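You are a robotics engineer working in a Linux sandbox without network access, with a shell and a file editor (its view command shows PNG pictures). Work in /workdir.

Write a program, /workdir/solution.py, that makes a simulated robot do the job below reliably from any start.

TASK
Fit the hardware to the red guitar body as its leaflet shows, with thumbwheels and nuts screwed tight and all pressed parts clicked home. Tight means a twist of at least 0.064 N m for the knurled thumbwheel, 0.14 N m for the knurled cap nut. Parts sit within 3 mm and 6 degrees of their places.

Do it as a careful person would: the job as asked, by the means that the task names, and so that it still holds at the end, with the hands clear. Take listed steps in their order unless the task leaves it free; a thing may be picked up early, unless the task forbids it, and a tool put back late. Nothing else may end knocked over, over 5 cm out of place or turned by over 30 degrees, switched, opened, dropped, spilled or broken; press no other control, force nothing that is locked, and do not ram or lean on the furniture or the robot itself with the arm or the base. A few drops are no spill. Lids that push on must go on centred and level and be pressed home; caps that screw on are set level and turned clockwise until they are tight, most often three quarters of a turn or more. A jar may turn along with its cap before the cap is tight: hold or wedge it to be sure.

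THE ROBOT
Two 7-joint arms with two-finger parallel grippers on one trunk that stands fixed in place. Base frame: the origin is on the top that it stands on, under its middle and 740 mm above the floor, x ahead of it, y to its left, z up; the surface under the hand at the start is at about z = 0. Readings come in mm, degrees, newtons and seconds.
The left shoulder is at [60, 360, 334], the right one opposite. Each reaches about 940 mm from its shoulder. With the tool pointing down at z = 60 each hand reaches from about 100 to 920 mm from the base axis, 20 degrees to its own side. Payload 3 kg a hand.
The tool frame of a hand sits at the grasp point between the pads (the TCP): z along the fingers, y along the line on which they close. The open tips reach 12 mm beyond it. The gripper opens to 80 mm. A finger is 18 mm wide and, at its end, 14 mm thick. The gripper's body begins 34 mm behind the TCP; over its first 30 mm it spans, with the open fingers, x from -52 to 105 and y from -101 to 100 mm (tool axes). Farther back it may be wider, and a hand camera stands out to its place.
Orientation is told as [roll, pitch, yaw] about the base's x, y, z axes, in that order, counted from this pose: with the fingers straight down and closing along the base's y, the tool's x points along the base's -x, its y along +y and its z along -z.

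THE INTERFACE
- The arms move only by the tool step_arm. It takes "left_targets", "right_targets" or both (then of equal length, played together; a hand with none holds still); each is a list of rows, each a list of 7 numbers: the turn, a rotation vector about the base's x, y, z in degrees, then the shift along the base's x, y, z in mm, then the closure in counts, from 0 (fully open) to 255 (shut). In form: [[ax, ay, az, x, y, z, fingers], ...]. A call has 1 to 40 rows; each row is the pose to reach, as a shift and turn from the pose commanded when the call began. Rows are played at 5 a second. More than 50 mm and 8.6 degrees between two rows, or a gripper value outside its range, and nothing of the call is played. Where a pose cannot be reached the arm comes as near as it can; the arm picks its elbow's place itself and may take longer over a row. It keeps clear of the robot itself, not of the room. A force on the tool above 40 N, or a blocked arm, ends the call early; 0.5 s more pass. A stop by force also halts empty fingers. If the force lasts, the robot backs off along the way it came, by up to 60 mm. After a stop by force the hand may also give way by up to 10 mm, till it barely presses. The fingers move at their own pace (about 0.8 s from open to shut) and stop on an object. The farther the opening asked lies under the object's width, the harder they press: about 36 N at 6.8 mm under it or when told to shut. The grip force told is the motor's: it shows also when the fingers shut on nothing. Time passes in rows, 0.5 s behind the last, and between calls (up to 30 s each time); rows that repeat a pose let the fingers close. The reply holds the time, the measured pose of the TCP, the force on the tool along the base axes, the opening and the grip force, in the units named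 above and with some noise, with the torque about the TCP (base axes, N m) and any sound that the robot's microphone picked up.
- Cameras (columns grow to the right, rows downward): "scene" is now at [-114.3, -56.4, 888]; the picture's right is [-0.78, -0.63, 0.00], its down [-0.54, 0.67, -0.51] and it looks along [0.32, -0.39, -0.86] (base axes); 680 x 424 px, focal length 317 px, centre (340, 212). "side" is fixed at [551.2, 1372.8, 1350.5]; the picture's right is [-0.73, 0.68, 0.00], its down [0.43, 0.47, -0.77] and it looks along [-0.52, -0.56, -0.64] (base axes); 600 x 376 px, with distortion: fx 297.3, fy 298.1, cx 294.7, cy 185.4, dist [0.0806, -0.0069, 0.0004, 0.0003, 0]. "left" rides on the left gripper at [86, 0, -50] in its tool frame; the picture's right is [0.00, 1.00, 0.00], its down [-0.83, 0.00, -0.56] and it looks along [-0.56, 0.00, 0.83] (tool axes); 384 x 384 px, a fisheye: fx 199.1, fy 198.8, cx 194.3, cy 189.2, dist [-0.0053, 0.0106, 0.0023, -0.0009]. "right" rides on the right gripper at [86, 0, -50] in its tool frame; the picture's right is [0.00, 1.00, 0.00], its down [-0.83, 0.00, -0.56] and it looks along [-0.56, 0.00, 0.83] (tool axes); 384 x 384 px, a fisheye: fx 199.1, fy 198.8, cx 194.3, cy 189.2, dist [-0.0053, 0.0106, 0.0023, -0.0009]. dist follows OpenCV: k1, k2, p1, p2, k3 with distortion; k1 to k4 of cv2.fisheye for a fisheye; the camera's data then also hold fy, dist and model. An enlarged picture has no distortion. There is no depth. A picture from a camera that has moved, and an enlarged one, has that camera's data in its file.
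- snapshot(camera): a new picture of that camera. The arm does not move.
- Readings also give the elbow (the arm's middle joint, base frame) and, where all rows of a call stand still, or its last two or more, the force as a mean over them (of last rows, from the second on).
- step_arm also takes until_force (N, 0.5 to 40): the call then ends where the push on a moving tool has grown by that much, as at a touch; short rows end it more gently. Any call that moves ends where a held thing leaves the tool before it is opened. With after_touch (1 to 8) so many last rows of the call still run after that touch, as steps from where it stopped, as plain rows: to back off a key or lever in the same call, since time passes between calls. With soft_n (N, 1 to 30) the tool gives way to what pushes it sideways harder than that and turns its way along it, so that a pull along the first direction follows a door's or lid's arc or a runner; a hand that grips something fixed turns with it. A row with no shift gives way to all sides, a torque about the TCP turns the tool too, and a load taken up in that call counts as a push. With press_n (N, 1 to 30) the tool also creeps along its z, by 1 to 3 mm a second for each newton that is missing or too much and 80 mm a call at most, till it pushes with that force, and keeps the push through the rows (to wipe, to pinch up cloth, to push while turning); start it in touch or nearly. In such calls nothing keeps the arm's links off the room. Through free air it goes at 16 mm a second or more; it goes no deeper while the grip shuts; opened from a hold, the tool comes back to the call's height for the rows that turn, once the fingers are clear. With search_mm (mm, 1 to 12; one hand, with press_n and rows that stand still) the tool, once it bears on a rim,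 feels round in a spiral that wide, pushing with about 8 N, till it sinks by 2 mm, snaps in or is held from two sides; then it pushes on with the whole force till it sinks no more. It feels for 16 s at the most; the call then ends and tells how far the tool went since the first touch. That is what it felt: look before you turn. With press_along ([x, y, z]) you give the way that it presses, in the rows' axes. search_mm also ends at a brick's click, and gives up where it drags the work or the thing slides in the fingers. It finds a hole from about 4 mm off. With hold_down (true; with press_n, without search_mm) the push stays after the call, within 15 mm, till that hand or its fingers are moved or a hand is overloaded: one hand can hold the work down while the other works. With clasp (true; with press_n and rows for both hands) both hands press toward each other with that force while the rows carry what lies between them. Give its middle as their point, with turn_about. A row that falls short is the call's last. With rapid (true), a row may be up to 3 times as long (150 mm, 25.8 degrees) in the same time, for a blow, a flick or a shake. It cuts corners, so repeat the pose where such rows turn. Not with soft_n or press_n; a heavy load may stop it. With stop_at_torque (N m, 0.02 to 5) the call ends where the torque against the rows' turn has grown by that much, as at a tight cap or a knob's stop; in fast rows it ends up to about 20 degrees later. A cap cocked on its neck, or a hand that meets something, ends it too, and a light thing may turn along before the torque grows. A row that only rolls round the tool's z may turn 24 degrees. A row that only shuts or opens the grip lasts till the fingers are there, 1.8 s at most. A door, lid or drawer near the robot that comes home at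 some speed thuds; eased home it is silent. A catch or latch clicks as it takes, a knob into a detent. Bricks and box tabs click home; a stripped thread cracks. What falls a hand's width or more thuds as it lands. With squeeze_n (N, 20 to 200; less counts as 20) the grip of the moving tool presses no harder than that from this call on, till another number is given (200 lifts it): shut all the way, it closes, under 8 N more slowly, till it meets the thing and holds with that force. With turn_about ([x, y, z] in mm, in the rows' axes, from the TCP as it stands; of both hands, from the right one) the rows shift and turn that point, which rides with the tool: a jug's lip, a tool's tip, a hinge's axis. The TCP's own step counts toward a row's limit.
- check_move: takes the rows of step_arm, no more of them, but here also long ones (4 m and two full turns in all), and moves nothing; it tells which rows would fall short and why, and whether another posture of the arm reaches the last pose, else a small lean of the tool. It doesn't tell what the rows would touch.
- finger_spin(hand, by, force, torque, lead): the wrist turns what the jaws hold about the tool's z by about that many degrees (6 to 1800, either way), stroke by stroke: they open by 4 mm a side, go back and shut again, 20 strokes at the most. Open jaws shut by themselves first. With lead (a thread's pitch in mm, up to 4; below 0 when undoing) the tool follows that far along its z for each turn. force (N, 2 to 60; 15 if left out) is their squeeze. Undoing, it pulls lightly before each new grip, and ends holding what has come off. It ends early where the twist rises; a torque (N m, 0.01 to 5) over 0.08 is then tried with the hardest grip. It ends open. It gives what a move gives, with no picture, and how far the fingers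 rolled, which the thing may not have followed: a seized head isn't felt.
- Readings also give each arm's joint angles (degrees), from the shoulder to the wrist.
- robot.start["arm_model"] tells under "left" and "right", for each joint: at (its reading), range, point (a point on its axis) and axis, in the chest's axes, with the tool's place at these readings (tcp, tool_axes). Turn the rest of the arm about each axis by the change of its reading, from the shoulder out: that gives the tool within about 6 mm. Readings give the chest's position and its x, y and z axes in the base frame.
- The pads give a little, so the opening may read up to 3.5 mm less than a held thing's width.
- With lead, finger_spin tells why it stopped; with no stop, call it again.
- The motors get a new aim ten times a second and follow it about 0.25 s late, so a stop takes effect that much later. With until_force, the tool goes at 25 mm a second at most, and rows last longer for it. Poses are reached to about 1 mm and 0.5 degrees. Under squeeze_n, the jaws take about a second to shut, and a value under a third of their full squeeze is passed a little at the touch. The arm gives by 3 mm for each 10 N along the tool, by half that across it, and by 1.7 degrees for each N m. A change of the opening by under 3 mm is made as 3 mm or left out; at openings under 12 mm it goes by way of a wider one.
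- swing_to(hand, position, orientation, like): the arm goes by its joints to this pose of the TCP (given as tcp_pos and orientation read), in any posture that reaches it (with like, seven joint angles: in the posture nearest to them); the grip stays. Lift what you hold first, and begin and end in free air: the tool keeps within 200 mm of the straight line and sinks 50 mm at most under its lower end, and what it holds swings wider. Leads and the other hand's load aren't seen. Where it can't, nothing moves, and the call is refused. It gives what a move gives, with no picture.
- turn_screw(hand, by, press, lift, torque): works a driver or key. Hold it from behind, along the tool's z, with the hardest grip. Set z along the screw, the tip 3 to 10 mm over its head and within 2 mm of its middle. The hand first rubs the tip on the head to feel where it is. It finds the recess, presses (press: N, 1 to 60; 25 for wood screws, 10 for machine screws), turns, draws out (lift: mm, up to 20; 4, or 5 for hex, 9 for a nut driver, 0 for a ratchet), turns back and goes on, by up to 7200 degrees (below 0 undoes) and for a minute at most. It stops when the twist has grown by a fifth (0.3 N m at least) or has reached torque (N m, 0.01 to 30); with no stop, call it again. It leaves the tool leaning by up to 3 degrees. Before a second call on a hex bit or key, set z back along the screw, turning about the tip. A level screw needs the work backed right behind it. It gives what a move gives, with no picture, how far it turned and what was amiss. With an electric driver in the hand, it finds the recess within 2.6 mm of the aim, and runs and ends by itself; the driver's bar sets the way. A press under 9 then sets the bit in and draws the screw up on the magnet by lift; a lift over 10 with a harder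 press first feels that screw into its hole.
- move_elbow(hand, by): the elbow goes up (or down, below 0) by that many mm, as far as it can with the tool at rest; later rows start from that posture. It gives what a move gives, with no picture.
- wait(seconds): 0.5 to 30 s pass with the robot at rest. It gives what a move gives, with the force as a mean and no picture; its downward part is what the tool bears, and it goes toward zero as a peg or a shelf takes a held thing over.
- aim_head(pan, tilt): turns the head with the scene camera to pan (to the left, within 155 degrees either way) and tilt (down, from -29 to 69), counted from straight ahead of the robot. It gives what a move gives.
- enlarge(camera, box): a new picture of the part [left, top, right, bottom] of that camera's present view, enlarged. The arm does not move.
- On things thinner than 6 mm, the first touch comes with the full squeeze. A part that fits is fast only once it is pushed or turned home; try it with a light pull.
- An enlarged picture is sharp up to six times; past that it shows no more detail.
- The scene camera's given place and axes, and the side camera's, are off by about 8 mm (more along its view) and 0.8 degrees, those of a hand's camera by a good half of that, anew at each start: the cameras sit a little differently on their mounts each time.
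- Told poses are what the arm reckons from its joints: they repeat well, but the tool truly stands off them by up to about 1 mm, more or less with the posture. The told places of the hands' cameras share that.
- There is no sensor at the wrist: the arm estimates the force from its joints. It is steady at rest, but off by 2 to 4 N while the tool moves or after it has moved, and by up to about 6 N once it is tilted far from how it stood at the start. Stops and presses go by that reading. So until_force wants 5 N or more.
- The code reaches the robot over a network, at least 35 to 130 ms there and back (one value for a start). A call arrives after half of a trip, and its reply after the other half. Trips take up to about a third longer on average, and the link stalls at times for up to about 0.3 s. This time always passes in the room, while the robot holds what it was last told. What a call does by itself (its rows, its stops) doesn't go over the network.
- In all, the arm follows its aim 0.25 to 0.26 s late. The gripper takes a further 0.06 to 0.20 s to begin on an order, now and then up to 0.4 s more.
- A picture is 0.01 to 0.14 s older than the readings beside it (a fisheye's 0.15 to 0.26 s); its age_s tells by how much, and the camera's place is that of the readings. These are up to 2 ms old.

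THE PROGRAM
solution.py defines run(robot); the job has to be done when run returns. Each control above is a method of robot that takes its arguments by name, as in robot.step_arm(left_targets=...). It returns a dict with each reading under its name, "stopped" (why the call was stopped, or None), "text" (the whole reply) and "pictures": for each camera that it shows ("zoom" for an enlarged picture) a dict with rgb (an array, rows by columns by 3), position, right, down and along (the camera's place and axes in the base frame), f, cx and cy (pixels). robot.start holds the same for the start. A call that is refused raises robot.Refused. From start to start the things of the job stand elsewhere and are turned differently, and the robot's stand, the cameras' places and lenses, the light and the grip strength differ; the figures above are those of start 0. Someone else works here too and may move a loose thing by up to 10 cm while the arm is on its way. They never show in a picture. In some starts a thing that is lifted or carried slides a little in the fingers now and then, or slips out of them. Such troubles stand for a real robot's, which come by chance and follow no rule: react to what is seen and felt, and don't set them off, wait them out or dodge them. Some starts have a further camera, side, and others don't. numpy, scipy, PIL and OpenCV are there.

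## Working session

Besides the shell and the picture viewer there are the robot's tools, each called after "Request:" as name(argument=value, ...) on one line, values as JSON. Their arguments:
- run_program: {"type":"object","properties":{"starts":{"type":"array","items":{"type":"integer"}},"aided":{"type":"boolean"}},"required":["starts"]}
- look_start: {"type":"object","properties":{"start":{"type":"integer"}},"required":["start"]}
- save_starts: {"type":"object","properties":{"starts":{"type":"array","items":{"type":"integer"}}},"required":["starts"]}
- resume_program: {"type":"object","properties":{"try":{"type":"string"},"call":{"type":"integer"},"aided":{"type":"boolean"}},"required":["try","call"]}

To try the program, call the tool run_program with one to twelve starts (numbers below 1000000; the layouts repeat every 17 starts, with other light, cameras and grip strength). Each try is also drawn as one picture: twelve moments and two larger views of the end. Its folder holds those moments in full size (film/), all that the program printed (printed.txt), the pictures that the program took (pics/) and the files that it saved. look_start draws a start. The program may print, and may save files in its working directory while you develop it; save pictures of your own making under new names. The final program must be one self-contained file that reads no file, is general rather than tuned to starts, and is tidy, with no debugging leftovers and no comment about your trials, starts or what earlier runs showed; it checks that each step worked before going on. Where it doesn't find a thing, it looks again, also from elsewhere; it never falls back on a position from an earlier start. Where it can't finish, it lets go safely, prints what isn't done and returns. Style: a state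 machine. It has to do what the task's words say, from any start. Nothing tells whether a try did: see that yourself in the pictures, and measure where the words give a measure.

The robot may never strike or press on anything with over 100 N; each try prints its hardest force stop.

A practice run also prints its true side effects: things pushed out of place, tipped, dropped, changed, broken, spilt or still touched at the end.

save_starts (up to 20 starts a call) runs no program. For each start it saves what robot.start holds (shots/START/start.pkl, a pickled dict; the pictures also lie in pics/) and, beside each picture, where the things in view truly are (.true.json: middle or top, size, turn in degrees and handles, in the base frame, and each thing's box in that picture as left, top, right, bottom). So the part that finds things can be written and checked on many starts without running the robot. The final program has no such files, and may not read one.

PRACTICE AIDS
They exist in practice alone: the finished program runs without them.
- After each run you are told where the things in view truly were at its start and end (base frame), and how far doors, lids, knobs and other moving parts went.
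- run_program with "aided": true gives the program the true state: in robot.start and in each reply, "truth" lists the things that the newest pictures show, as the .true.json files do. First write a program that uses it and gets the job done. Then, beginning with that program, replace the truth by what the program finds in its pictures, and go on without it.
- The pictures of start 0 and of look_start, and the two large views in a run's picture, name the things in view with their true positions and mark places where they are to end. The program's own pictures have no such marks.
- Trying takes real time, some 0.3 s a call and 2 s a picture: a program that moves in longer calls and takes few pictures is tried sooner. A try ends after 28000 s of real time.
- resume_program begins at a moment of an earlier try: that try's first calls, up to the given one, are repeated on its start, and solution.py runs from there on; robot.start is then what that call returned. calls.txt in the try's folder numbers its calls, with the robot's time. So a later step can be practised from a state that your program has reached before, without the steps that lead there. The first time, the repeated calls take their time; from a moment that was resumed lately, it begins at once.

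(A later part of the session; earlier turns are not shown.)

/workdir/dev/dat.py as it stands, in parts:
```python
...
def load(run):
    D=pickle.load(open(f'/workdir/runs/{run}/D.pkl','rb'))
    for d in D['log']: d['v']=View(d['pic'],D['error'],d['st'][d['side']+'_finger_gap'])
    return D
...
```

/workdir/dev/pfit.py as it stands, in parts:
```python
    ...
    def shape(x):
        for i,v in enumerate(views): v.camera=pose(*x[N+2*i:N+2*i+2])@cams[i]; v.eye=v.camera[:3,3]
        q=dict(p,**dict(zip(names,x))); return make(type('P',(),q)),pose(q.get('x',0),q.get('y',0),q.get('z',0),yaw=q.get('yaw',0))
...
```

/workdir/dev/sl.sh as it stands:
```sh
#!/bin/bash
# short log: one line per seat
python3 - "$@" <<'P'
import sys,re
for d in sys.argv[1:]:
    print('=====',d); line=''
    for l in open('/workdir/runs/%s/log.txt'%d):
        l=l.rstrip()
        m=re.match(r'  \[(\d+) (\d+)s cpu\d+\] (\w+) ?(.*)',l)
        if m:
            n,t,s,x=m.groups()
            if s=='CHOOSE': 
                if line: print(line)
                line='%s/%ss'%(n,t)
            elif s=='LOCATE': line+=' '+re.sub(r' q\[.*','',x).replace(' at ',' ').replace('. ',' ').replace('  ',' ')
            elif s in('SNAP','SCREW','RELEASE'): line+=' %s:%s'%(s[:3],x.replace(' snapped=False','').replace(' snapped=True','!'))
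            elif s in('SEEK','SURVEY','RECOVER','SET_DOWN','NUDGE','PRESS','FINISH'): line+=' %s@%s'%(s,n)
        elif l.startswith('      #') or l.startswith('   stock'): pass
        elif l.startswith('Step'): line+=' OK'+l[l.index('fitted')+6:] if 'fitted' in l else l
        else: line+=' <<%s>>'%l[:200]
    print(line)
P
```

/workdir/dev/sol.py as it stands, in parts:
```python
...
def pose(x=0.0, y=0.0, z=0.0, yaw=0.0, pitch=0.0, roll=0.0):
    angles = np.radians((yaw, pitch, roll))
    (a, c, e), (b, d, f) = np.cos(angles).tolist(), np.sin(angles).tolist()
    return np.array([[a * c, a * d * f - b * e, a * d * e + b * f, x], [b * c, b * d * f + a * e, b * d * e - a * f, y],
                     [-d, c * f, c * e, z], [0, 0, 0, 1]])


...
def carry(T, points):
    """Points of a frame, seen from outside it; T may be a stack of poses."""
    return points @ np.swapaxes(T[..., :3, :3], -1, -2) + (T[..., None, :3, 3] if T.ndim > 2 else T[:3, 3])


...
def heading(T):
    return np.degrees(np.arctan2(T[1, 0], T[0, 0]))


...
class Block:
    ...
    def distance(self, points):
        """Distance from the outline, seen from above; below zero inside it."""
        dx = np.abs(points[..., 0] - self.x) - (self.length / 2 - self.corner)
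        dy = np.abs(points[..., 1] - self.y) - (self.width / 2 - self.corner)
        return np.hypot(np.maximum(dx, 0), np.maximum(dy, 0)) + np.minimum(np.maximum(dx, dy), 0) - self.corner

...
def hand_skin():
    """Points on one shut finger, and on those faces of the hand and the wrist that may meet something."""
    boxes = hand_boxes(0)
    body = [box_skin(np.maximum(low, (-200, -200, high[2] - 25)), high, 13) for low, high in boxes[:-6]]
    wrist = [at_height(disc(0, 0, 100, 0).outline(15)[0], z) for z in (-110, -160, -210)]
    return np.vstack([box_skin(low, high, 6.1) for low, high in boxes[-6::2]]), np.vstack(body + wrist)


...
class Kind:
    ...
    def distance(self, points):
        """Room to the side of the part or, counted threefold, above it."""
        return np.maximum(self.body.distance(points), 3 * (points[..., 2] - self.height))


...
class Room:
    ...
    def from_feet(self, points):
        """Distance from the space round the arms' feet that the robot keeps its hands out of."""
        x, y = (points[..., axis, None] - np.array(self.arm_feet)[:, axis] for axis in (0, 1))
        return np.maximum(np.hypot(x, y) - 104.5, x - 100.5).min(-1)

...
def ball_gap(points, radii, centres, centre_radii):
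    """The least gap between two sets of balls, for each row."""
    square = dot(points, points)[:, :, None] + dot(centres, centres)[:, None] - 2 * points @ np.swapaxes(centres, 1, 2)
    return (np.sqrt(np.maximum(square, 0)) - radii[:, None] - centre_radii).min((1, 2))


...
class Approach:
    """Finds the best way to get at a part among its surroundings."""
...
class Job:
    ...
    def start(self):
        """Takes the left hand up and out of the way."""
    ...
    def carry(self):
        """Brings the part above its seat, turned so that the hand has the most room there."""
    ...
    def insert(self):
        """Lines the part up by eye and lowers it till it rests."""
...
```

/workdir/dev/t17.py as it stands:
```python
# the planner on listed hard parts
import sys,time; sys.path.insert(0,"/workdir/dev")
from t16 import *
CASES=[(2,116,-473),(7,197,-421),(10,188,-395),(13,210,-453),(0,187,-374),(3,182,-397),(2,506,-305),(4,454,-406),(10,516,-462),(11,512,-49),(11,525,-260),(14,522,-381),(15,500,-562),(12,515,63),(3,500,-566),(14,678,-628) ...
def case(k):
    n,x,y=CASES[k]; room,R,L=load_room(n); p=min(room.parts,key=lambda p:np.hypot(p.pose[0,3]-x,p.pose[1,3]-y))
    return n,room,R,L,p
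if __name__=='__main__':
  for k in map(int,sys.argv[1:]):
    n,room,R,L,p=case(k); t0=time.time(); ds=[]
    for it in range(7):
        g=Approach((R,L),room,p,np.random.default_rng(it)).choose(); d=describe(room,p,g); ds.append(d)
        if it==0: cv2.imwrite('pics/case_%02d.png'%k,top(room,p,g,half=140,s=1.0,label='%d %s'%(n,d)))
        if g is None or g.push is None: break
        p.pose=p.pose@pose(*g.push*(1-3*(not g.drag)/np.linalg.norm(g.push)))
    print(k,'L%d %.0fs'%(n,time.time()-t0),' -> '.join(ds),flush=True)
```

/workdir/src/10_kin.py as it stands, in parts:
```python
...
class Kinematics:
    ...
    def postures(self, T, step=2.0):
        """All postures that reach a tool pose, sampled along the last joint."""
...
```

```bash
cd /workdir; ls shots/2 shots/2/pics 2>/dev/null; cat > dev/t21.py <<'E'
import sys,time; sys.path.insert(0,"/workdir/dev")
from t17 import *
np.set_printoptions(precision=0,suppress=True,linewidth=200)
n,room,R,L,p=case(0); print(p.pose[:3,3],heading(p.pose),room.guitar[:3,3]); A=Approach((R,L),room,p,np.random.default_rng(0))
rng=np.random.default_rng(0); res=[]
def comps(self,q):
        frames = self.kinematics.frames(q)
        balls, link, radius = self.kinematics.balls(frames), *self.kinematics.BALLS[:, [0, 4]].T
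        hand = carry(frames[:, -1], np.r_[self.skin, self.load])
        points = np.concatenate([balls[:, link > 1], hand], 1)
        radii = np.r_[radius[link > 1], np.zeros(hand.shape[1])]
        outer = np.r_[link[link > 1] > 5, np.ones(hand.shape[1], bool)]
        links = radii > 0
        return np.array([(self.room.distance(points) - radii)[:, links].min(1),
                (points[..., 2] - radii)[:, ~outer].min(1),
                ball_gap(points[:, outer], radii[outer], balls[:, link < 3], radius[link < 3]),
                ball_gap(balls[:, link == 5], radius[link == 5], balls[:, link < 3], radius[link < 3]) - 20]).T
for i in range(12000):
    s=rng.uniform(-44,44); tilt=rng.uniform(0,75); b=rng.uniform(-120,70); yaw=rng.uniform(-180,180)
    T=p.pose@pose(s,0,22); T[:3,:3]=np.eye(3)
    T=T@pose(yaw=b,pitch=tilt)@pose(yaw=yaw)@FINGERS_DOWN
    body=carry(T,hand_skin()[1])
    if room.from_feet(body).min()<0 or room.distance(body).min()<0 or body[:,2].min()<0: continue
    q=R.kinematics.postures(T,3)
    if not len(q): continue
    c=comps(R,q); k=c.min(1).argmax()
    res.append((c[k].min(),s,tilt,b,yaw,*c[k],*q[k]))
res=np.array(res); print(len(res)); print(res[np.argsort(-res[:,0])][:30])
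E
OMP_NUM_THREADS=1 python3 dev/t21.py
```

```text
shots/2:
pics
start.pkl

shots/2/pics:
000_left.json
000_left.png
000_left.true.json
000_right.json
000_right.png
000_right.true.json
000_scene.json
000_scene.png
000_scene.true.json
000_side.json
000_side.png
000_side.true.json
[ 116. -473.    0.] 59.9275584895193 [ 381. -146.   50.]
7
[[  -6.   18.   53.  -24.   15.   12.   64.   -6.   75.   73.   87.  -57.  160.   73.  100.  -80.]
 [ -12.    1.   37.  -38.  154.  -12.  128.   29.   48.   42.   42.  -59.  172.   62.   52. -206.]
 [ -24.  -27.   40.   -4.  149.  -24.   60.   25.   98.  -31.   41.    2.  150.  144.  -31.   43.]
 [ -49.  -10.   37.  -29.  162.  -29.  191.   28.  -49.   12.  -87. -115.  170.  -95.  114. -128.]
 [ -50.  -29.   39.  -13.  148.  -43.  190.   29.  -50.   16.  -88. -115.  170. -100.  120. -125.]
 [ -51.  -13.   38.  -29.  170.  -51.  191.   24.  -36. -120.   20.   50.  172.  -57.   47. -149.]
 [ -80.  -15.   31.  -32.  159.  -80.  144.   26.   85.  -10.   45.  -46.  152. -140.  -31.  -44.]]
```

View /workdir/shots/2/pics/000_scene.png

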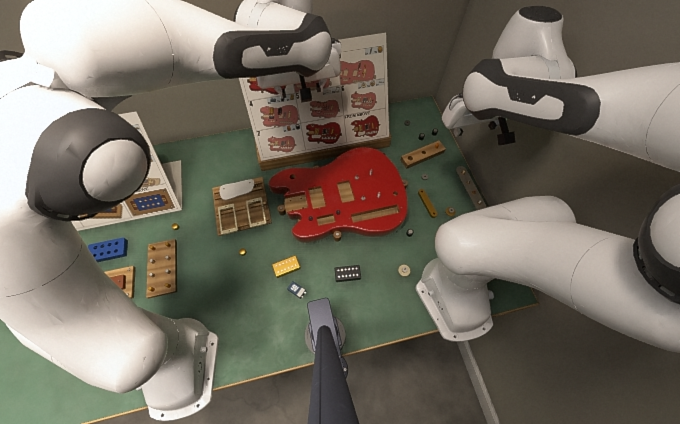

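```bash
cd /workdir; python3 - <<'E'
import json,pickle,numpy as np
t=pickle.load(open('dev/truth.pkl','rb'))
print(type(t)); 
for x in (t[2] if not isinstance(t[2],dict) else t[2].items()): print(str(x)[:200])
s=pickle.load(open('shots/2/start.pkl','rb')); print(s['arm_model']['right']['range'])
E
```

```text
<class 'dict'>
('G', array([[ 9.99999999e-01,  3.42051819e-05,  0.00000000e+00,
         3.80160612e+02],
       [-3.42051819e-05,  9.99999999e-01,  0.00000000e+00,
        -1.47174033e+02],
       [ 0.00000000e+00,
('things', [{'name': 'gold pickup', 'centre': [203.0, 67.0, 10.0], 'size': [38.0, 70.0, 20.0], 'yaw': 9.0, 'tilt': 0, 'foot_top_z': [0.0, 21.0]}, {'name': 'black pickup', 'centre': [144.0, -94.0, 10.0
[[-164.0, 164.0], [-99.0, 99.0], [-164.0, 164.0], [6.0, 174.0], [-164.0, 164.0], [-33.0, 179.0], [-209.0, 119.0]]
```

```bash
cd /workdir; python3 - <<'E'
import re,collections
for run in('023_start0','023_start3','023_start5'):
    C=collections.Counter(); S=collections.Counter(); N=collections.Counter(); K=collections.Counter(); prev=None
    for l in open('runs/%s/log.txt'%run):
        m=re.match(r'  \[(\d+) (\d+)s cpu(\d+)\] (\w+)',l)
        if m:
            n,t,c,s=int(m[1]),int(m[2]),int(m[3]),m[4]
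            if prev: C[prev[3]]+=c-prev[2]; S[prev[3]]+=t-prev[1]; N[prev[3]]+=n-prev[0]; K[prev[3]]+=1
            prev=n,t,c,s
    print(run,' '.join('%s x%d: cpu%d sim%d calls%d;'%(s,K[s],C[s],S[s],N[s]) for s in C))
E
cat dev/tap.py; head -60 runs/023_start0/tap.txt | cut -c1-220; cat runs/023_start0/printed.txt
```

```text
023_start0 START x1: cpu0 sim8 calls4; FIND_GUITAR x1: cpu1 sim42 calls27; SURVEY x1: cpu17 sim106 calls81; CHOOSE x35: cpu25 sim0 calls0; LOCATE x34: cpu6 sim462 calls314; RECOVER x3: cpu0 sim7 calls7; SEEK x13: cpu43 sim230 calls193; PICK x21: cpu3 sim258 calls232; CARRY x18: cpu4 sim104 calls57; INSERT x18: cpu7 sim267 calls231; RELEASE x14: cpu0 sim41 calls35; CHECK x18: cpu12 sim99 calls108; SCREW x4: cpu1 sim717 calls174; SET_DOWN x3: cpu2 sim47 calls27; NUDGE x11: cpu0 sim127 calls107; PRESS x2: cpu0 sim43 calls30; SNAP x8: cpu0 sim25 calls12;
023_start3 START x1: cpu0 sim8 calls4; FIND_GUITAR x1: cpu1 sim35 calls27; SURVEY x1: cpu17 sim97 calls78; CHOOSE x39: cpu42 sim0 calls0; LOCATE x35: cpu4 sim465 calls313; PICK x23: cpu0 sim257 calls250; CARRY x17: cpu5 sim102 calls64; INSERT x16: cpu4 sim215 calls197; RELEASE x13: cpu0 sim33 calls31; CHECK x16: cpu8 sim77 calls96; SCREW x3: cpu2 sim630 calls206; NUDGE x10: cpu0 sim110 calls99; SEEK x17: cpu68 sim283 calls243; RECOVER x7: cpu0 sim27 calls12; SET_DOWN x5: cpu2 sim58 calls41; PRESS x2: cpu0 sim29 calls21; SNAP x8: cpu0 sim22 calls10;
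023_start5 START x1: cpu0 sim8 calls4; FIND_GUITAR x1: cpu1 sim34 calls26; SURVEY x1: cpu18 sim99 calls80; CHOOSE x45: cpu65 sim0 calls0; LOCATE x41: cpu5 sim598 calls374; RECOVER x12: cpu0 sim35 calls28; SEEK x26: cpu96 sim424 calls372; PICK x18: cpu1 sim204 calls195; CARRY x16: cpu3 sim104 calls62; INSERT x16: cpu7 sim205 calls204; RELEASE x14: cpu0 sim35 calls33; CHECK x16: cpu7 sim78 calls96; SCREW x2: cpu1 sim346 calls70; NUDGE x14: cpu0 sim154 calls139; SET_DOWN x2: cpu0 sim29 calls19; PRESS x2: cpu0 sim38 calls29; SNAP x8: cpu0 sim18 calls8;
# wraps the robot: logs calls, keeps every picture with the truth beside it
import pickle,time,re,numpy as np
def short(v):
    if isinstance(v,list) and v and isinstance(v[0],list): return '%dx%s'%(len(v),np.round(v[-1],1).tolist())
    return str(np.round(v,1).tolist()) if isinstance(v,(list,float)) else str(v)
class Tap:
    def __init__(s,robot,keep=True):
        s.r=robot; s.start=robot.start; s.Refused=robot.Refused; s.log=[]; s.tag=''; s.last=robot.start; s.f=open('tap.txt','w',buffering=1); s.n=0; s.keep=keep
    def __getattr__(s,name):
        f=getattr(s.r,name)
        def call(**k):
            a=' '.join('%s=%s'%(x.replace('_targets',''),short(y)) for x,y in k.items() if x not in('position','orientation','hand'))
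            side=k.get('hand') or k.get('camera') or ('left' if 'left_targets' in k else 'right')
            try: r=f(**k)
            except s.r.Refused as e: s.f.write('   REFUSED %s %s: %s\n'%(name,a,e)); raise
            s.n+=1
            if 'clock' in r and 'right_tcp_pos' in r:
                s.last=r; txt=' / '.join(l for l in r['text'].split('\n') if not re.match(r'(left|right)[_ ]|chest|clock|head pan|stops so far',l))
                s.f.write('%d %.0fs %s %s -> %s F%s gap%s q%s %s\n'%(s.n,r['clock'],name,a,r[side+'_tcp_pos'],r[side+'_ft_force'],r[side+'_finger_gap'],np.round(r[side+'_joint angles']).astype(int).tolist(),re.sub(r'; the commanded.*| \((right|left) hand\)','',txt)[:240]))
            else: s.f.write('%d %s %s %s\n'%(s.n,name,a,r['text'][:300].replace('\n',' / ') if name=='check_move' else ''))
            if name in('enlarge','snapshot') and s.keep:
                s.log.append(dict(tag=s.tag,side=k['camera'],pic=list(r['pictures'].values())[0],truth=r.get('truth'),st={a:b for a,b in s.last.items() if a not in('pictures','arm_model','truth')}))
            return r
        return call
    def save(s,**extra): pickle.dump(dict(log=s.log,**extra),open('D.pkl','wb'))
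== START
1 1s step_arm left=4x[0.0, 0.0, 0.0, -80.6, 0.0, 57.5, 0.0] -> [400.2, -64.7, 419.4] F[1.9, -0.9, 1.3] gap80.0 q[6, -5, 44, 109, 3, 74, 49] 
2 4s swing_to like=[-28.3, -22.3, 22.3, 127.4, 1.7, 74.3, 23.4] -> [500.2, 400.3, 418.1] F[-0.3, -0.2, 1.2] gap80.0 q[-28, -22, 22, 128, 2, 74, 24] 
3 6s swing_to like=[-62.1, -40.0, 0.1, 145.4, 0.1, 74.6, -2.0] -> [219.9, 659.8, 399.8] F[0.1, -0.1, 2.0] gap80.0 q[-60, -40, -1, 145, -1, 75, -1] 
4 8s wait seconds=0.5 -> [68.9, -779.3, 321.5] F[-0.2, 0.0, 0.3] gap80.0 q[-86, -21, -3, 143, -1, 59, -88] 
== FIND_GUITAR
5 10s swing_to like=[-55.0, -21.6, -1.4, 139.1, 0.4, 70.6, -56.2] -> [281.2, -690.2, 336.5] F[-0.4, -0.4, 0.7] gap80.0 q[-55, -22, -1, 139, 1, 71, -56] 
6 12s swing_to like=[-24.5, -21.7, 0.1, 135.5, 2.1, 82.2, -24.6] -> [401.4, -506.2, 355.9] F[-0.5, -0.7, 1.3] gap80.0 q[-23, -22, -1, 136, 2, 82, -24] 
7 14s swing_to like=[6.1, -21.9, 1.7, 131.8, 3.7, 93.9, 7.0] -> [399.2, -300.5, 379.9] F[1.4, -0.8, 2.2] gap80.0 q[6, -22, 2, 132, 4, 94, 7] 
8 15s wait seconds=0.5 -> [399.1, -300.6, 379.9] F[1.4, -0.8, 2.0] gap80.0 q[6, -22, 2, 132, 4, 94, 7] 
9 enlarge camera=right box=[53, 40, 336, 323] 
10 18s swing_to like=[-15.0, -26.6, -6.5, 153.4, -7.3, 62.6, -17.0] -> [375.1, -495.9, 270.0] F[0.5, -1.3, 2.0] gap80.0 q[-14, -26, -7, 153, -8, 63, -17] 
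11 19s wait seconds=0.5 -> [375.1, -495.9, 269.9] F[0.5, -1.3, 2.0] gap80.0 q[-14, -26, -7, 153, -8, 63, -17] 
12 enlarge camera=right box=[91, 59, 297, 265] 
13 22s swing_to like=[-18.8, -23.6, 0.2, 167.1, 0.1, 36.5, 61.0] -> [374.6, -466.0, 189.8] F[0.9, -1.0, 0.3] gap80.0 q[-19, -24, 1, 167, 0, 36, 61] 
14 23s wait seconds=0.5 -> [374.6, -466.0, 189.8] F[0.8, -1.0, 0.3] gap80.0 q[-19, -24, 1, 167, 0, 36, 61] 
15 enlarge camera=right box=[92, 68, 282, 258] 
16 28s swing_to like=[-26.1, -16.1, -6.3, 160.3, -3.0, 35.8, -110.0] -> [374.9, -555.8, 189.8] F[0.7, 0.5, -0.2] gap80.0 q[-24, -16, -8, 160, -4, 36, -110] 
17 29s wait seconds=0.5 -> [374.9, -555.7, 189.8] F[0.7, 0.4, -0.2] gap80.0 q[-24, -16, -8, 160, -4, 36, -110] 
18 enlarge camera=right box=[106, 68, 296, 258] 
19 31s swing_to like=[-24.4, -35.7, 1.6, 168.5, -0.4, 37.3, -173.0] -> [375.1, -496.0, 250.2] F[-0.6, -0.3, -0.2] gap80.0 q[-24, -36, 2, 168, 0, 37, -173] 
20 32s wait seconds=0.5 -> [375.1, -496.0, 250.1] F[-0.6, -0.2, -0.1] gap80.0 q[-24, -36, 2, 168, 0, 37, -173] 
21 enlarge camera=right box=[99, 75, 295, 271] 
22 37s swing_to like=[-30.0, -34.7, 6.1, 166.7, 10.1, 40.9, -32.0] -> [373.5, -497.6, 249.8] F[1.2, -0.7, 0.2] gap80.0 q[-30, -34, 6, 166, 10, 41, -32] 
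23 41s swing_to like=[-35.7, -33.6, 10.6, 164.9, 20.5, 44.5, 109.0] -> [375.0, -495.8, 250.0] F[-0.2, 0.4, -0.4] gap80.0 q[-36, -34, 11, 165, 21, 45, 108] 
24 42s wait seconds=0.5 -> [375.0, -495.7, 250.0] F[-0.4, 0.3, -0.4] gap80.0 q[-36, -34, 11, 165, 21, 45, 108] 
25 enlarge camera=right box=[94, 75, 290, 271] 
26 46s swing_to like=[-13.8, -19.3, 0.3, 169.6, 0.2, 29.7, -14.0] -> [375.5, -436.0, 160.1] F[-1.2, -0.2, 1.2] gap80.0 q[-13, -19, -1, 169, -1, 30, -14] 
27 47s wait seconds=0.5 -> [375.5, -436.1, 160.1] F[-1.2, -0.2, 1.2] gap80.0 q[-13, -19, -1, 169, -1, 30, -13] 
28 enlarge camera=right box=[106, 76, 283, 253] 
29 49s swing_to like=[-28.6, -13.7, -5.6, 164.2, -2.7, 29.5, -32.0] -> [355.3, -556.2, 159.7] F[0.1, 0.2, 0.6] gap80.0 q[-29, -14, -5, 164, -2, 30, -33] 
30 50s wait seconds=0.5 -> [355.5, -555.9, 160.0] F[-0.1, 0.2, 0.3] gap80.0 q[-29, -14, -5, 164, -2, 30, -32] 
31 enlarge camera=right box=[111, 97, 277, 263] 
== SURVEY
32 51s step_arm right=1x[0, 0, 0, 0, 0, 0, 0] -> [355.5, -555.9, 160.0] F[-0.1, 0.3, 0.3] gap80.0 q[-29, -14, -5, 164, -2, 30, -32] 
33 54s swing_to like=[-59.8, -18.6, -3.0, 160.6, -0.9, 26.0, -107.2] -> [249.1, -721.5, 224.2] F[-0.2, 0.2, 1.2] gap80.0 q[-59, -19, -3, 161, -1, 26, -107] 
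34 56s swing_to like=[-90.6, -23.6, -1.0, 157.1, 0.6, 22.4, -182.0] -> [49.0, -808.6, 298.8] F[-1.8, 1.0, 1.8] gap80.0 q[-87, -24, -5, 157, -3, 23, -179] 
35 57s wait seconds=0.5 -> [49.3, -808.5, 298.5] F[-1.8, 1.0, 1.8] gap80.0 q[-87, -24, -5, 157, -3, 23, -179] 
36 enlarge camera=right box=[121, 85, 261, 225] 
37 59s swing_to like=[-74.8, -19.0, 3.1, 152.2, -15.3, 24.7, -149.0] -> [204.7, -808.3, 298.2] F[-1.5, -0.1, 1.6] gap80.0 q[-72, -19, 0, 152, -18, 25, -147] 
38 60s wait seconds=0.5 -> [204.3, -808.4, 298.2] F[-1.4, 0.3, 1.4] gap80.0 q[-72, -19, 0, 152, -18, 25, -147] 
39 enlarge camera=right box=[121, 85, 261, 225] 
40 62s swing_to like=[-43.5, -5.4, -10.2, 136.0, -28.3, 32.8, -122.0] -> [370.0, -808.3, 298.5] F[-0.8, 0.2, 2.0] gap80.0 q[-45, -5, -9, 136, -28, 33, -122] 
41 64s wait seconds=0.5 -> [369.9, -808.4, 298.5] F[-0.8, 0.2, 2.1] gap80.0 q[-45, -5, -9, 136, -28, 33, -122] 
42 enlarge camera=right box=[122, 86, 262, 226] 
43 66s swing_to like=[-43.4, 7.2, -4.0, 123.1, 3.3, 25.8, -185.0] -> [488.3, -825.4, 298.6] F[-2.0, 1.0, 0.0] gap80.0 q[-42, 7, -5, 123, 4, 26, -185] 
44 67s wait seconds=0.5 -> [488.2, -825.4, 298.4] F[-1.9, 1.1, 0.1] gap80.0 q[-42, 7, -5, 123, 4, 26, -185] 
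45 enlarge camera=right box=[121, 86, 261, 226] 
46 70s swing_to like=[-34.7, 23.7, -4.9, 99.1, -1.0, 33.4, -173.0] -> [627.6, -825.8, 298.7] F[-1.1, 0.6, 0.9] gap80.0 q[-36, 24, -4, 99, -2, 34, -173] 
47 71s wait seconds=0.5 -> [627.6, -825.8, 298.7] F[-1.2, 0.6, 0.9] gap80.0 q[-36, 24, -4, 99, -2, 34, -173] 
48 enlarge camera=right box=[121, 86, 261, 226] 
49 75s swing_to like=[-36.2, 25.1, -4.2, 93.8, 13.5, 49.8, -45.4] -> [619.8, -802.5, 289.0] F[-0.4, 0.4, -1.6] gap80.0 q[-34, 25, -7, 94, 15, 50, -46] 
50 78s swing_to like=[-37.0, 26.5, -4.5, 88.6, 28.6, 66.0, 82.0] -> [627.6, -758.2, 298.6] F[0.7, 0.7, -1.8] gap80.0 q[-36, 27, -6, 88, 29, 67, 82] 
51 80s wait seconds=0.5 -> [627.6, -758.2, 298.6] F[0.6, 0.7, -1.6] gap80.0 q[-36, 27, -6, 88, 29, 67, 82] 
52 enlarge camera=right box=[121, 85, 261, 225] 
53 83s swing_to like=[-40.9, 37.4, 3.1, 66.6, 1.0, 99.9, 7.0] -> [570.6, -757.5, 298.4] F[1.4, 0.4, 0.3] gap80.0 q[-40, 37, 2, 67, 1, 100, 7] 
54 84s wait seconds=0.5 -> [570.6, -757.6, 298.4] F[1.6, 0.4, 0.3] gap80.0 q[-40, 37, 2, 67, 1, 100, 7] 
55 enlarge camera=right box=[121, 85, 261, 225] 
56 87s swing_to like=[-35.5, 13.7, -13.9, 103.4, 1.4, 87.2, -5.0] -> [409.8, -757.6, 298.8] F[1.7, -0.5, 1.1] gap80.0 q[-36, 14, -14, 104, 1, 87, -5] 
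57 88s wait seconds=0.5 -> [410.3, -757.6, 298.6] F[1.7, -0.5, 1.0] gap80.0 q[-36, 14, -14, 104, 1, 87, -5] 
done 18/20, setbacks 16, 2590 s, real 2487, cpu 121
```

```bash
cd /workdir; dev/sl.sh 023_start3 | cut -c1-260; grep -n -B6 -A3 "left the tool" runs/023_start*/tap.txt | cut -c1-250
```

```text
===== 023_start3
 SURVEY@31
109/140s tailpiece [ 156 -602  1.] right c220 square tilt0 REL:h0.3 OK (-0.1 mm, 0.99).
153/206s thumbwheel [ 408 -629  -0.] right c30 square tilt0 SCR:h3.6 OK (+0.0 mm, 0.89).
224/379s thumbwheel [ 501 -565  0.] right c1110 push[16 16 -0.] tilt15 NUDGE@233 SEEK@242
256/422s thumbwheel [ 504 -561  0.] right c1078 push[16 16 -0.] tilt25 NUDGE@265 SEEK@272
288/468s thumbwheel [ 507 -559  0.] right c1136 push[20 11 -0.] tilt25 <<LOCATE of the thumbwheel: it does not look right from close by>> RECOVER@296 SEEK@298
311/499s thumbwheel [ 507 -559  0.] right c1108 push[16 16 -0.] tilt25 NUDGE@321 SEEK@333
348/550s thumbwheel [ 508 -558  1.] right c1249 push[20 11 -0.] tilt25 NUDGE@357 SEEK@364
379/600s thumbwheel [ 511 -556  -0.] right c1177 push[16 16 -0.] tilt16 <<LOCATE of the thumbwheel: it does not look right from close by>> RECOVER@387 SEEK@389
402/630s thumbwheel [ 511 -556  0.] right c1311 push[16 16 -0.] tilt16 NUDGE@411 SEEK@423
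438/679s thumbwheel [ 517 -550  0.] right c1122 push[12 20 -0.] tilt16 NUDGE@447 SEEK@459
474/732s <<CHOOSE of the thumbwheel: the hand cannot get at it>> RECOVER@474 SEEK@475
488/754s cap nut [572  1  0.] right c35 square tilt0 <<CARRY of the cap nut: the swing was stopped: stopped (right hand): the held thing left the tool; the commanded pose is now the measured one>> RECOVER@512 SEEK@514
527/804s cap nut [653 -81  0.] right c373 relay tilt10 SET_DOWN@544
552/836s cap nut [620 -22  0.] right c37 square tilt0 SCR:h6.6 OK (-0.1 mm, 0.83).
646/1094s cap nut [ 438 -180  -1.] right c404 relay tilt2 SET_DOWN@668
676/1127s cap nut [605 -22  0.] right c16 square tilt0 SCR:h5.6 OK (+1.8 mm, 0.82).
837/1458s battery [ 184 -398  0.] right c1031 push[-16 -16 -0.] tilt5 NUDGE@847 SEEK@856
871/1498s battery [ 179 -393  -0.] right c1051 push[-12 -20 -0.] tilt13 NUDGE@881 SEEK@893
908/1545s <<CHOOSE of the battery: the hand cannot get at it>> RECOVER@908 SEEK@909
922/1564s battery [ 177 -392  -1.] right c1106 push[-12 -20 -0.] tilt10 NUDGE@932 SEEK@944
959/1612s battery [ 177 -392  -0.] right c1050 push[-12 -20 -0.] tilt12 NUDGE@969 SEEK@976
991/1654s <<CHOOSE of the battery: the hand cannot get at it>> RECOVER@991 SEEK@992
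1005/1670s black pickup [ 201 -203  0.] right c461 relay tilt11 <<PICK of the black pickup: the move fell short: stopped in row 4 (right hand): the held thing left the tool; the commanded pose is now the measured one>> RECOVER@1027 SEEK@1030
1045/1718s black pickup [ 202 -204  0.] right c476 relay tilt23 SET_DOWN@1066
1075/1757s black pickup [605 -7  0.] right c60 square tilt0 REL:h-2.1 OK (-3.0 mm, 0.95).
1119/1801s gold pickup [246 21  2.] right c70 square tilt0 REL:h-1.5 OK (-1.6 mm, 1.04).
1165/1855s pickup ring [382 -66 14.] right c30 square tilt0 REL:h6.3 PRESS@1197 OK (+0.1 mm, 1.30).
1216/1909s pickup ring [364 16 13.] right c37 square tilt0 REL:h6.3 PRESS@1254 OK (+0.2 mm, 1.21).
1268/1966s toggle switch [ 532 -633  1.] right c59 square tilt0 SNA:h1.8 REL:h0.5! OK (-0.1 mm, 0.63).
1310/2014s output jack [ 361 -605  1.] right c314 relay tilt1 SET_DOWN@1330
1338/2048s output jack [ 125 -712  0.] right c52 square tilt0 SNA:h0.6! REL:h0.6! OK (+0.6 mm, 0.68).
1382/2096s control panel [ 320 -760  1.] right c42 square tilt0 SNA:h0.6 REL:h-0.8! OK (-0.4 mm, 0.73).
1428/2150s switch cap [ 471 -774  21.] right c86 square tilt0 SNA:h0.4! REL:h0.4! OK (+2.5 mm, 0.79).
1476/2200s knob [ 549 -700  1.] right c34 square tilt0 SNA:h0.3 REL:h-0.9! OK (+1.0 mm, 0.97).
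1523/2255s knob [ 593 -665  1.] right c73 square tilt0 SNA:h1.8 REL:h-0.1! OK (+0.5 mm, 0.85).
1569/2307s knob [ 626 -763  2.] right c147 square tilt0 SNA:h1.3 REL:h-1.1! OK (+0.2 mm, 0.84).
1622/2368s knob [ 343 -807  0.] right c398 relay tilt13 SET_DOWN@1640
1648/2399s knob [ 575 -727  0.] right c39 square tilt0 SNA:h4.1! REL:h4.1! OK (+0.1 mm, 0.89).
1692/2448s FINISH@1692 <<Not done: thumbwheel, bridge, battery, pickguard>>
runs/023_start3/tap.txt-563-507 782s wait seconds=0.5 -> [571.8, 0.4, 14.8] F[-1.9, 1.7, 0.4] gap24.4 q[33, 42, 2, 107, -2, 31, -13] 
runs/023_start3/tap.txt-564-508 783s step_arm right=1x[0, 0, 0, 0, 0, 0, 255] -> [571.8, 0.4, 14.7] F[-2.0, 1.8, 0.5] gap16.5 q[33, 42, 2, 107, -2, 31, -13] 
runs/023_start3/tap.txt-565-509 784s wait seconds=0.5 -> [571.8, 0.4, 14.7] F[-1.9, 1.8, 0.5] gap16.5 q[33, 42, 2, 107, -2, 31, -13] 
runs/023_start3/tap.txt-566-510 enlarge camera=right box=[159, 232, 223, 296] 
runs/023_start3/tap.txt-567-511 786s step_arm right=5x[0.0, 0.0, 0.0, 0.0, 0.0, 125.3, 255.0] -> [571.9, 0.7, 140.3] F[-0.8, 0.5, -1.2] gap16.5 q[32, 28, 4, 110, -2, 43, -14] 
runs/023_start3/tap.txt-568-== CARRY
runs/023_start3/tap.txt:569:512 787s swing_to like=[17.9, 5.3, 21.5, 136.2, 4.8, 28.7, -46.3] -> [553.3, 3.0, 157.7] F[0.5, 1.5, 1.1] gap0.0 q[31, 23, 5, 115, -3, 40, -18] heard: thud / stopped: the held thing left the tool
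runs/023_start3/tap.txt-570-== RECOVER
runs/023_start3/tap.txt-571-513 788s wait seconds=0.5 -> [553.7, 1.6, 155.7] F[0.3, 0.1, -0.8] gap0.0 q[31, 23, 5, 115, -3, 40, -18] 
runs/023_start3/tap.txt-572-514 789s step_arm right=1x[0, 0, 0, 0, 0, 0, 177] -> [553.7, 1.7, 155.7] F[0.2, 0.0, -0.8] gap24.1 q[31, 23, 5, 115, -3, 40, -18] 
--
runs/023_start3/tap.txt-1127-1021 1692s step_arm right=1x[0.1, 0.1, 0.4, 0.4, -0.5, 0.0, 10.0] -> [204.0, -204.9, 51.4] F[0.2, 0.6, -2.2] gap76.7 q[11, 18, 17, 156, -159, -13, -139] 
runs/023_start3/tap.txt-1128-1022 1694s step_arm right=3x[0.0, 0.1, -0.1, -0.3, -0.1, -29.9, 10.0] until_force=10 -> [203.1, -205.0, 21.2] F[0.1, 1.5, -1.0] gap76.7 q[11, 24, 12, 156, -147, -8, -155] 
runs/023_start3/tap.txt-1129-1023 1695s wait seconds=0.5 -> [203.4, -205.0, 21.5] F[0.3, 1.3, -1.1] gap76.7 q[11, 24, 12, 156, -147, -8, -155] 
runs/023_start3/tap.txt-1130-1024 1696s step_arm right=1x[0, 0, 0, 0, 0, 0, 255] -> [203.6, -205.2, 21.4] F[0.1, 0.7, -1.1] gap69.7 q[10, 24, 13, 156, -148, -8, -156] 
runs/023_start3/tap.txt-1131-1025 1697s wait seconds=0.5 -> [203.5, -205.2, 21.4] F[0.0, 0.8, -1.0] gap69.7 q[10, 24, 13, 156, -148, -8, -156] 
runs/023_start3/tap.txt-1132-1026 enlarge camera=right box=[115, 170, 267, 322] 
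runs/023_start3/tap.txt:1133:1027 1699s step_arm right=4x[0.0, 0.0, 0.0, 0.0, 0.0, 118.6, 255.0] -> [204.0, -204.6, 129.3] F[0.7, 0.2, -0.1] gap0.0 q[26, 0, 3, 158, -158, -28, -136] stopped in row 4: the held thing left the tool
runs/023_start3/tap.txt-1134-== RECOVER
runs/023_start3/tap.txt-1135-1028 1700s wait seconds=0.5 -> [203.9, -204.7, 129.3] F[0.7, 0.1, -0.5] gap0.0 q[26, 1, 3, 158, -158, -28, -136] 
runs/023_start3/tap.txt-1136-1029 1701s step_arm right=1x[0, 0, 0, 0, 0, 0, 10] -> [203.9, -204.7, 129.2] F[0.7, 0.1, -0.5] gap77.3 q[26, 1, 3, 158, -158, -28, -136] 
```

```bash
cd /workdir; grep -n "stock" runs/023_start3/log.txt | sed -e 's/\(.\{0,12\}\).*\(nut([^)]*)[0-9.]*\).*\(nut([^)]*)[0-9.]*\).*/\1 \2 \3/' | cut -c1-120 | head -14; grep -n "finger_spin" runs/023_start0/tap.txt | cut -c1-400 | head -20; ls runs/023_start3 | head; ls runs/023_start3/pics | wc -l; du -sh runs; df -h /workdir | tail -1
```

```text
4:   stock:  nut(572,1,0)0.86 nut(438,-180,-1)0.83
41:   stock: nut(572,1,0)0.86 nut(438,-180,-1)0.83
48:   stock: nut(572,1,0)0.86 nut(438,-180,-1)0.83
56:   stock: nut(572,1,0)0.86 nut(438,-180,-1)0.83
63:   stock: nut(572,1,0)0.86 nut(438,-180,-1)0.83
70:   stock: nut(572,1,0)0.86 nut(438,-180,-1)0.83
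78:   stock: nut(572,1,0)0.86 nut(438,-180,-1)0.83
85:   stock: nut(572,1,0)0.86 nut(438,-180,-1)0.83
92:   stock: nut(572,1,0)0.86 nut(438,-180,-1)0.83
97:   stock: nut(572,1,0)0.86 nut(438,-180,-1)0.83
108:   stock nut(653,-81,0)1.00 nut(438,-180,-1)0.83
161:   stock: pickg(467,-3,16)1.22 ring(382,-66,14)1.16 ring(364,16,13)1.12 picku(201,-203,0)1.11 jack(361,-605,2)1.00 s
168:   stock: pickg(467,-3,16)1.22 ring(382,-66,14)1.16 ring(364,16,13)1.12 picku(201,-203,0)1.11 jack(361,-605,2)1.00 s
173:   stock: pickg(467,-3,16)1.22 ring(382,-66,14)1.16 ring(364,16,13)1.12 picku(201,-203,0)1.11 jack(361,-605,2)1.06 p
243:222 333s finger_spin by=540 force=30 torque=0.1 lead=0.8 -> [416.7, -540.9, 66.8] F[0.7, 0.2, -0.7] gap30.0 q[17, 15, -37, 153, 33, 17, 100] fingers rolled: 540.0 / strokes: 4
252:231 381s finger_spin by=540 force=30 torque=0.1 lead=0.8 -> [416.7, -540.9, 67.1] F[-0.3, -0.7, 0.7] gap29.6 q[14, 15, -34, 154, 31, 16, 101] fingers rolled: 540.0 / strokes: 4
257:236 420s finger_spin by=540 force=30 torque=0.1 lead=0.8 -> [416.5, -541.0, 67.5] F[1.0, 0.4, 0.3] gap29.6 q[2, 12, -24, 155, 20, 15, 54] fingers rolled: 339.0 / strokes: 4 / stopped: the twist at the wrist rose to the torque asked for
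351:319 548s finger_spin by=540 force=30 torque=0.1 lead=0.8 -> [342.9, -540.9, 67.6] F[0.3, -0.4, 0.6] gap32.0 q[29, 10, -51, 164, 39, 12, 120] fingers rolled: 540.0 / strokes: 4
367:335 604s finger_spin by=540 force=30 torque=0.1 lead=0.8 -> [342.9, -540.7, 69.1] F[0.5, 2.0, 2.2] gap29.6 q[50, 21, -68, 161, 63, 21, 104] fingers rolled: 540.0 / strokes: 4
377:345 662s finger_spin by=540 force=30 torque=0.1 lead=0.8 -> [342.4, -540.7, 69.0] F[-0.3, -0.3, 0.9] gap29.6 q[5, 6, -33, 166, 17, 10, -19] fingers rolled: 365.0 / strokes: 5 / stopped: the twist at the wrist rose to the torque asked for
548:494 870s finger_spin by=540 force=30 torque=0.2 lead=0.8 -> [420.4, -586.9, 79.0] F[1.3, -1.0, 1.0] gap26.5 q[23, 19, -48, 149, 40, 23, 119] fingers rolled: 540.0 / strokes: 4
565:511 926s finger_spin by=540 force=30 torque=0.2 lead=0.8 -> [420.6, -587.1, 78.5] F[0.0, 0.7, 0.0] gap28.1 q[11, 16, -38, 150, 28, 20, 69] fingers rolled: 540.0 / strokes: 4
575:521 973s finger_spin by=540 force=30 torque=0.2 lead=0.8 -> [420.4, -587.4, 79.0] F[-0.5, 1.3, 0.8] gap28.1 q[9, 15, -36, 150, 29, 20, 68] fingers rolled: 540.0 / strokes: 4
585:531 1021s finger_spin by=540 force=30 torque=0.2 lead=0.8 -> [421.0, -586.4, 80.2] F[0.9, 1.3, 1.8] gap27.3 q[10, 15, -37, 150, 28, 20, 68] fingers rolled: 540.0 / strokes: 4
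592:538 1039s finger_spin by=540 force=30 torque=0.2 lead=0.8 -> [421.4, -586.6, 79.7] F[-0.6, 0.3, 1.1] gap26.5 q[16, 17, -42, 149, 32, 21, 94] fingers rolled: 11.0 / strokes: 2 / stopped: the twist at the wrist rose to the torque asked for
685:620 1170s finger_spin by=540 force=30 torque=0.2 lead=0.8 -> [338.6, -586.7, 79.7] F[0.8, 0.0, 0.8] gap28.1 q[6, 6, -41, 162, 17, 14, 34] fingers rolled: 540.0 / strokes: 4
695:630 1218s finger_spin by=540 force=30 torque=0.2 lead=0.8 -> [338.9, -586.9, 79.9] F[-0.5, 0.6, 1.5] gap27.3 q[7, 6, -42, 162, 16, 15, 35] fingers rolled: 540.0 / strokes: 5
705:640 1267s finger_spin by=540 force=30 torque=0.2 lead=0.8 -> [338.7, -586.8, 79.8] F[0.0, 1.1, 0.6] gap26.5 q[7, 6, -42, 162, 18, 14, 35] fingers rolled: 540.0 / strokes: 5
715:650 1303s finger_spin by=540 force=30 torque=0.2 lead=0.8 -> [337.3, -586.9, 81.1] F[7.7, 0.1, -0.6] gap16.4 q[32, 11, -62, 161, 38, 17, 119] stopped: the force on the tool passed its limit at 49 N (the readings are from after the stop)
730:665 1353s finger_spin by=540 force=30 torque=0.2 lead=0.8 -> [338.7, -586.9, 80.3] F[0.8, 1.0, 2.6] gap26.9 q[-4, 5, -32, 163, 12, 14, -22] fingers rolled: 129.0 / strokes: 4 / stopped: the twist at the wrist rose to the torque asked for
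calls.txt
film
film.png
log.txt
o0117_locate.jpg
o0120_locate.jpg
o0127_see_held.jpg
o0136_see_held.jpg
o0137_see_guitar.jpg
o0151_see_guitar.jpg
532
1.4G	runs
/dev/vda        252G  2.9G   79G   4% /
```

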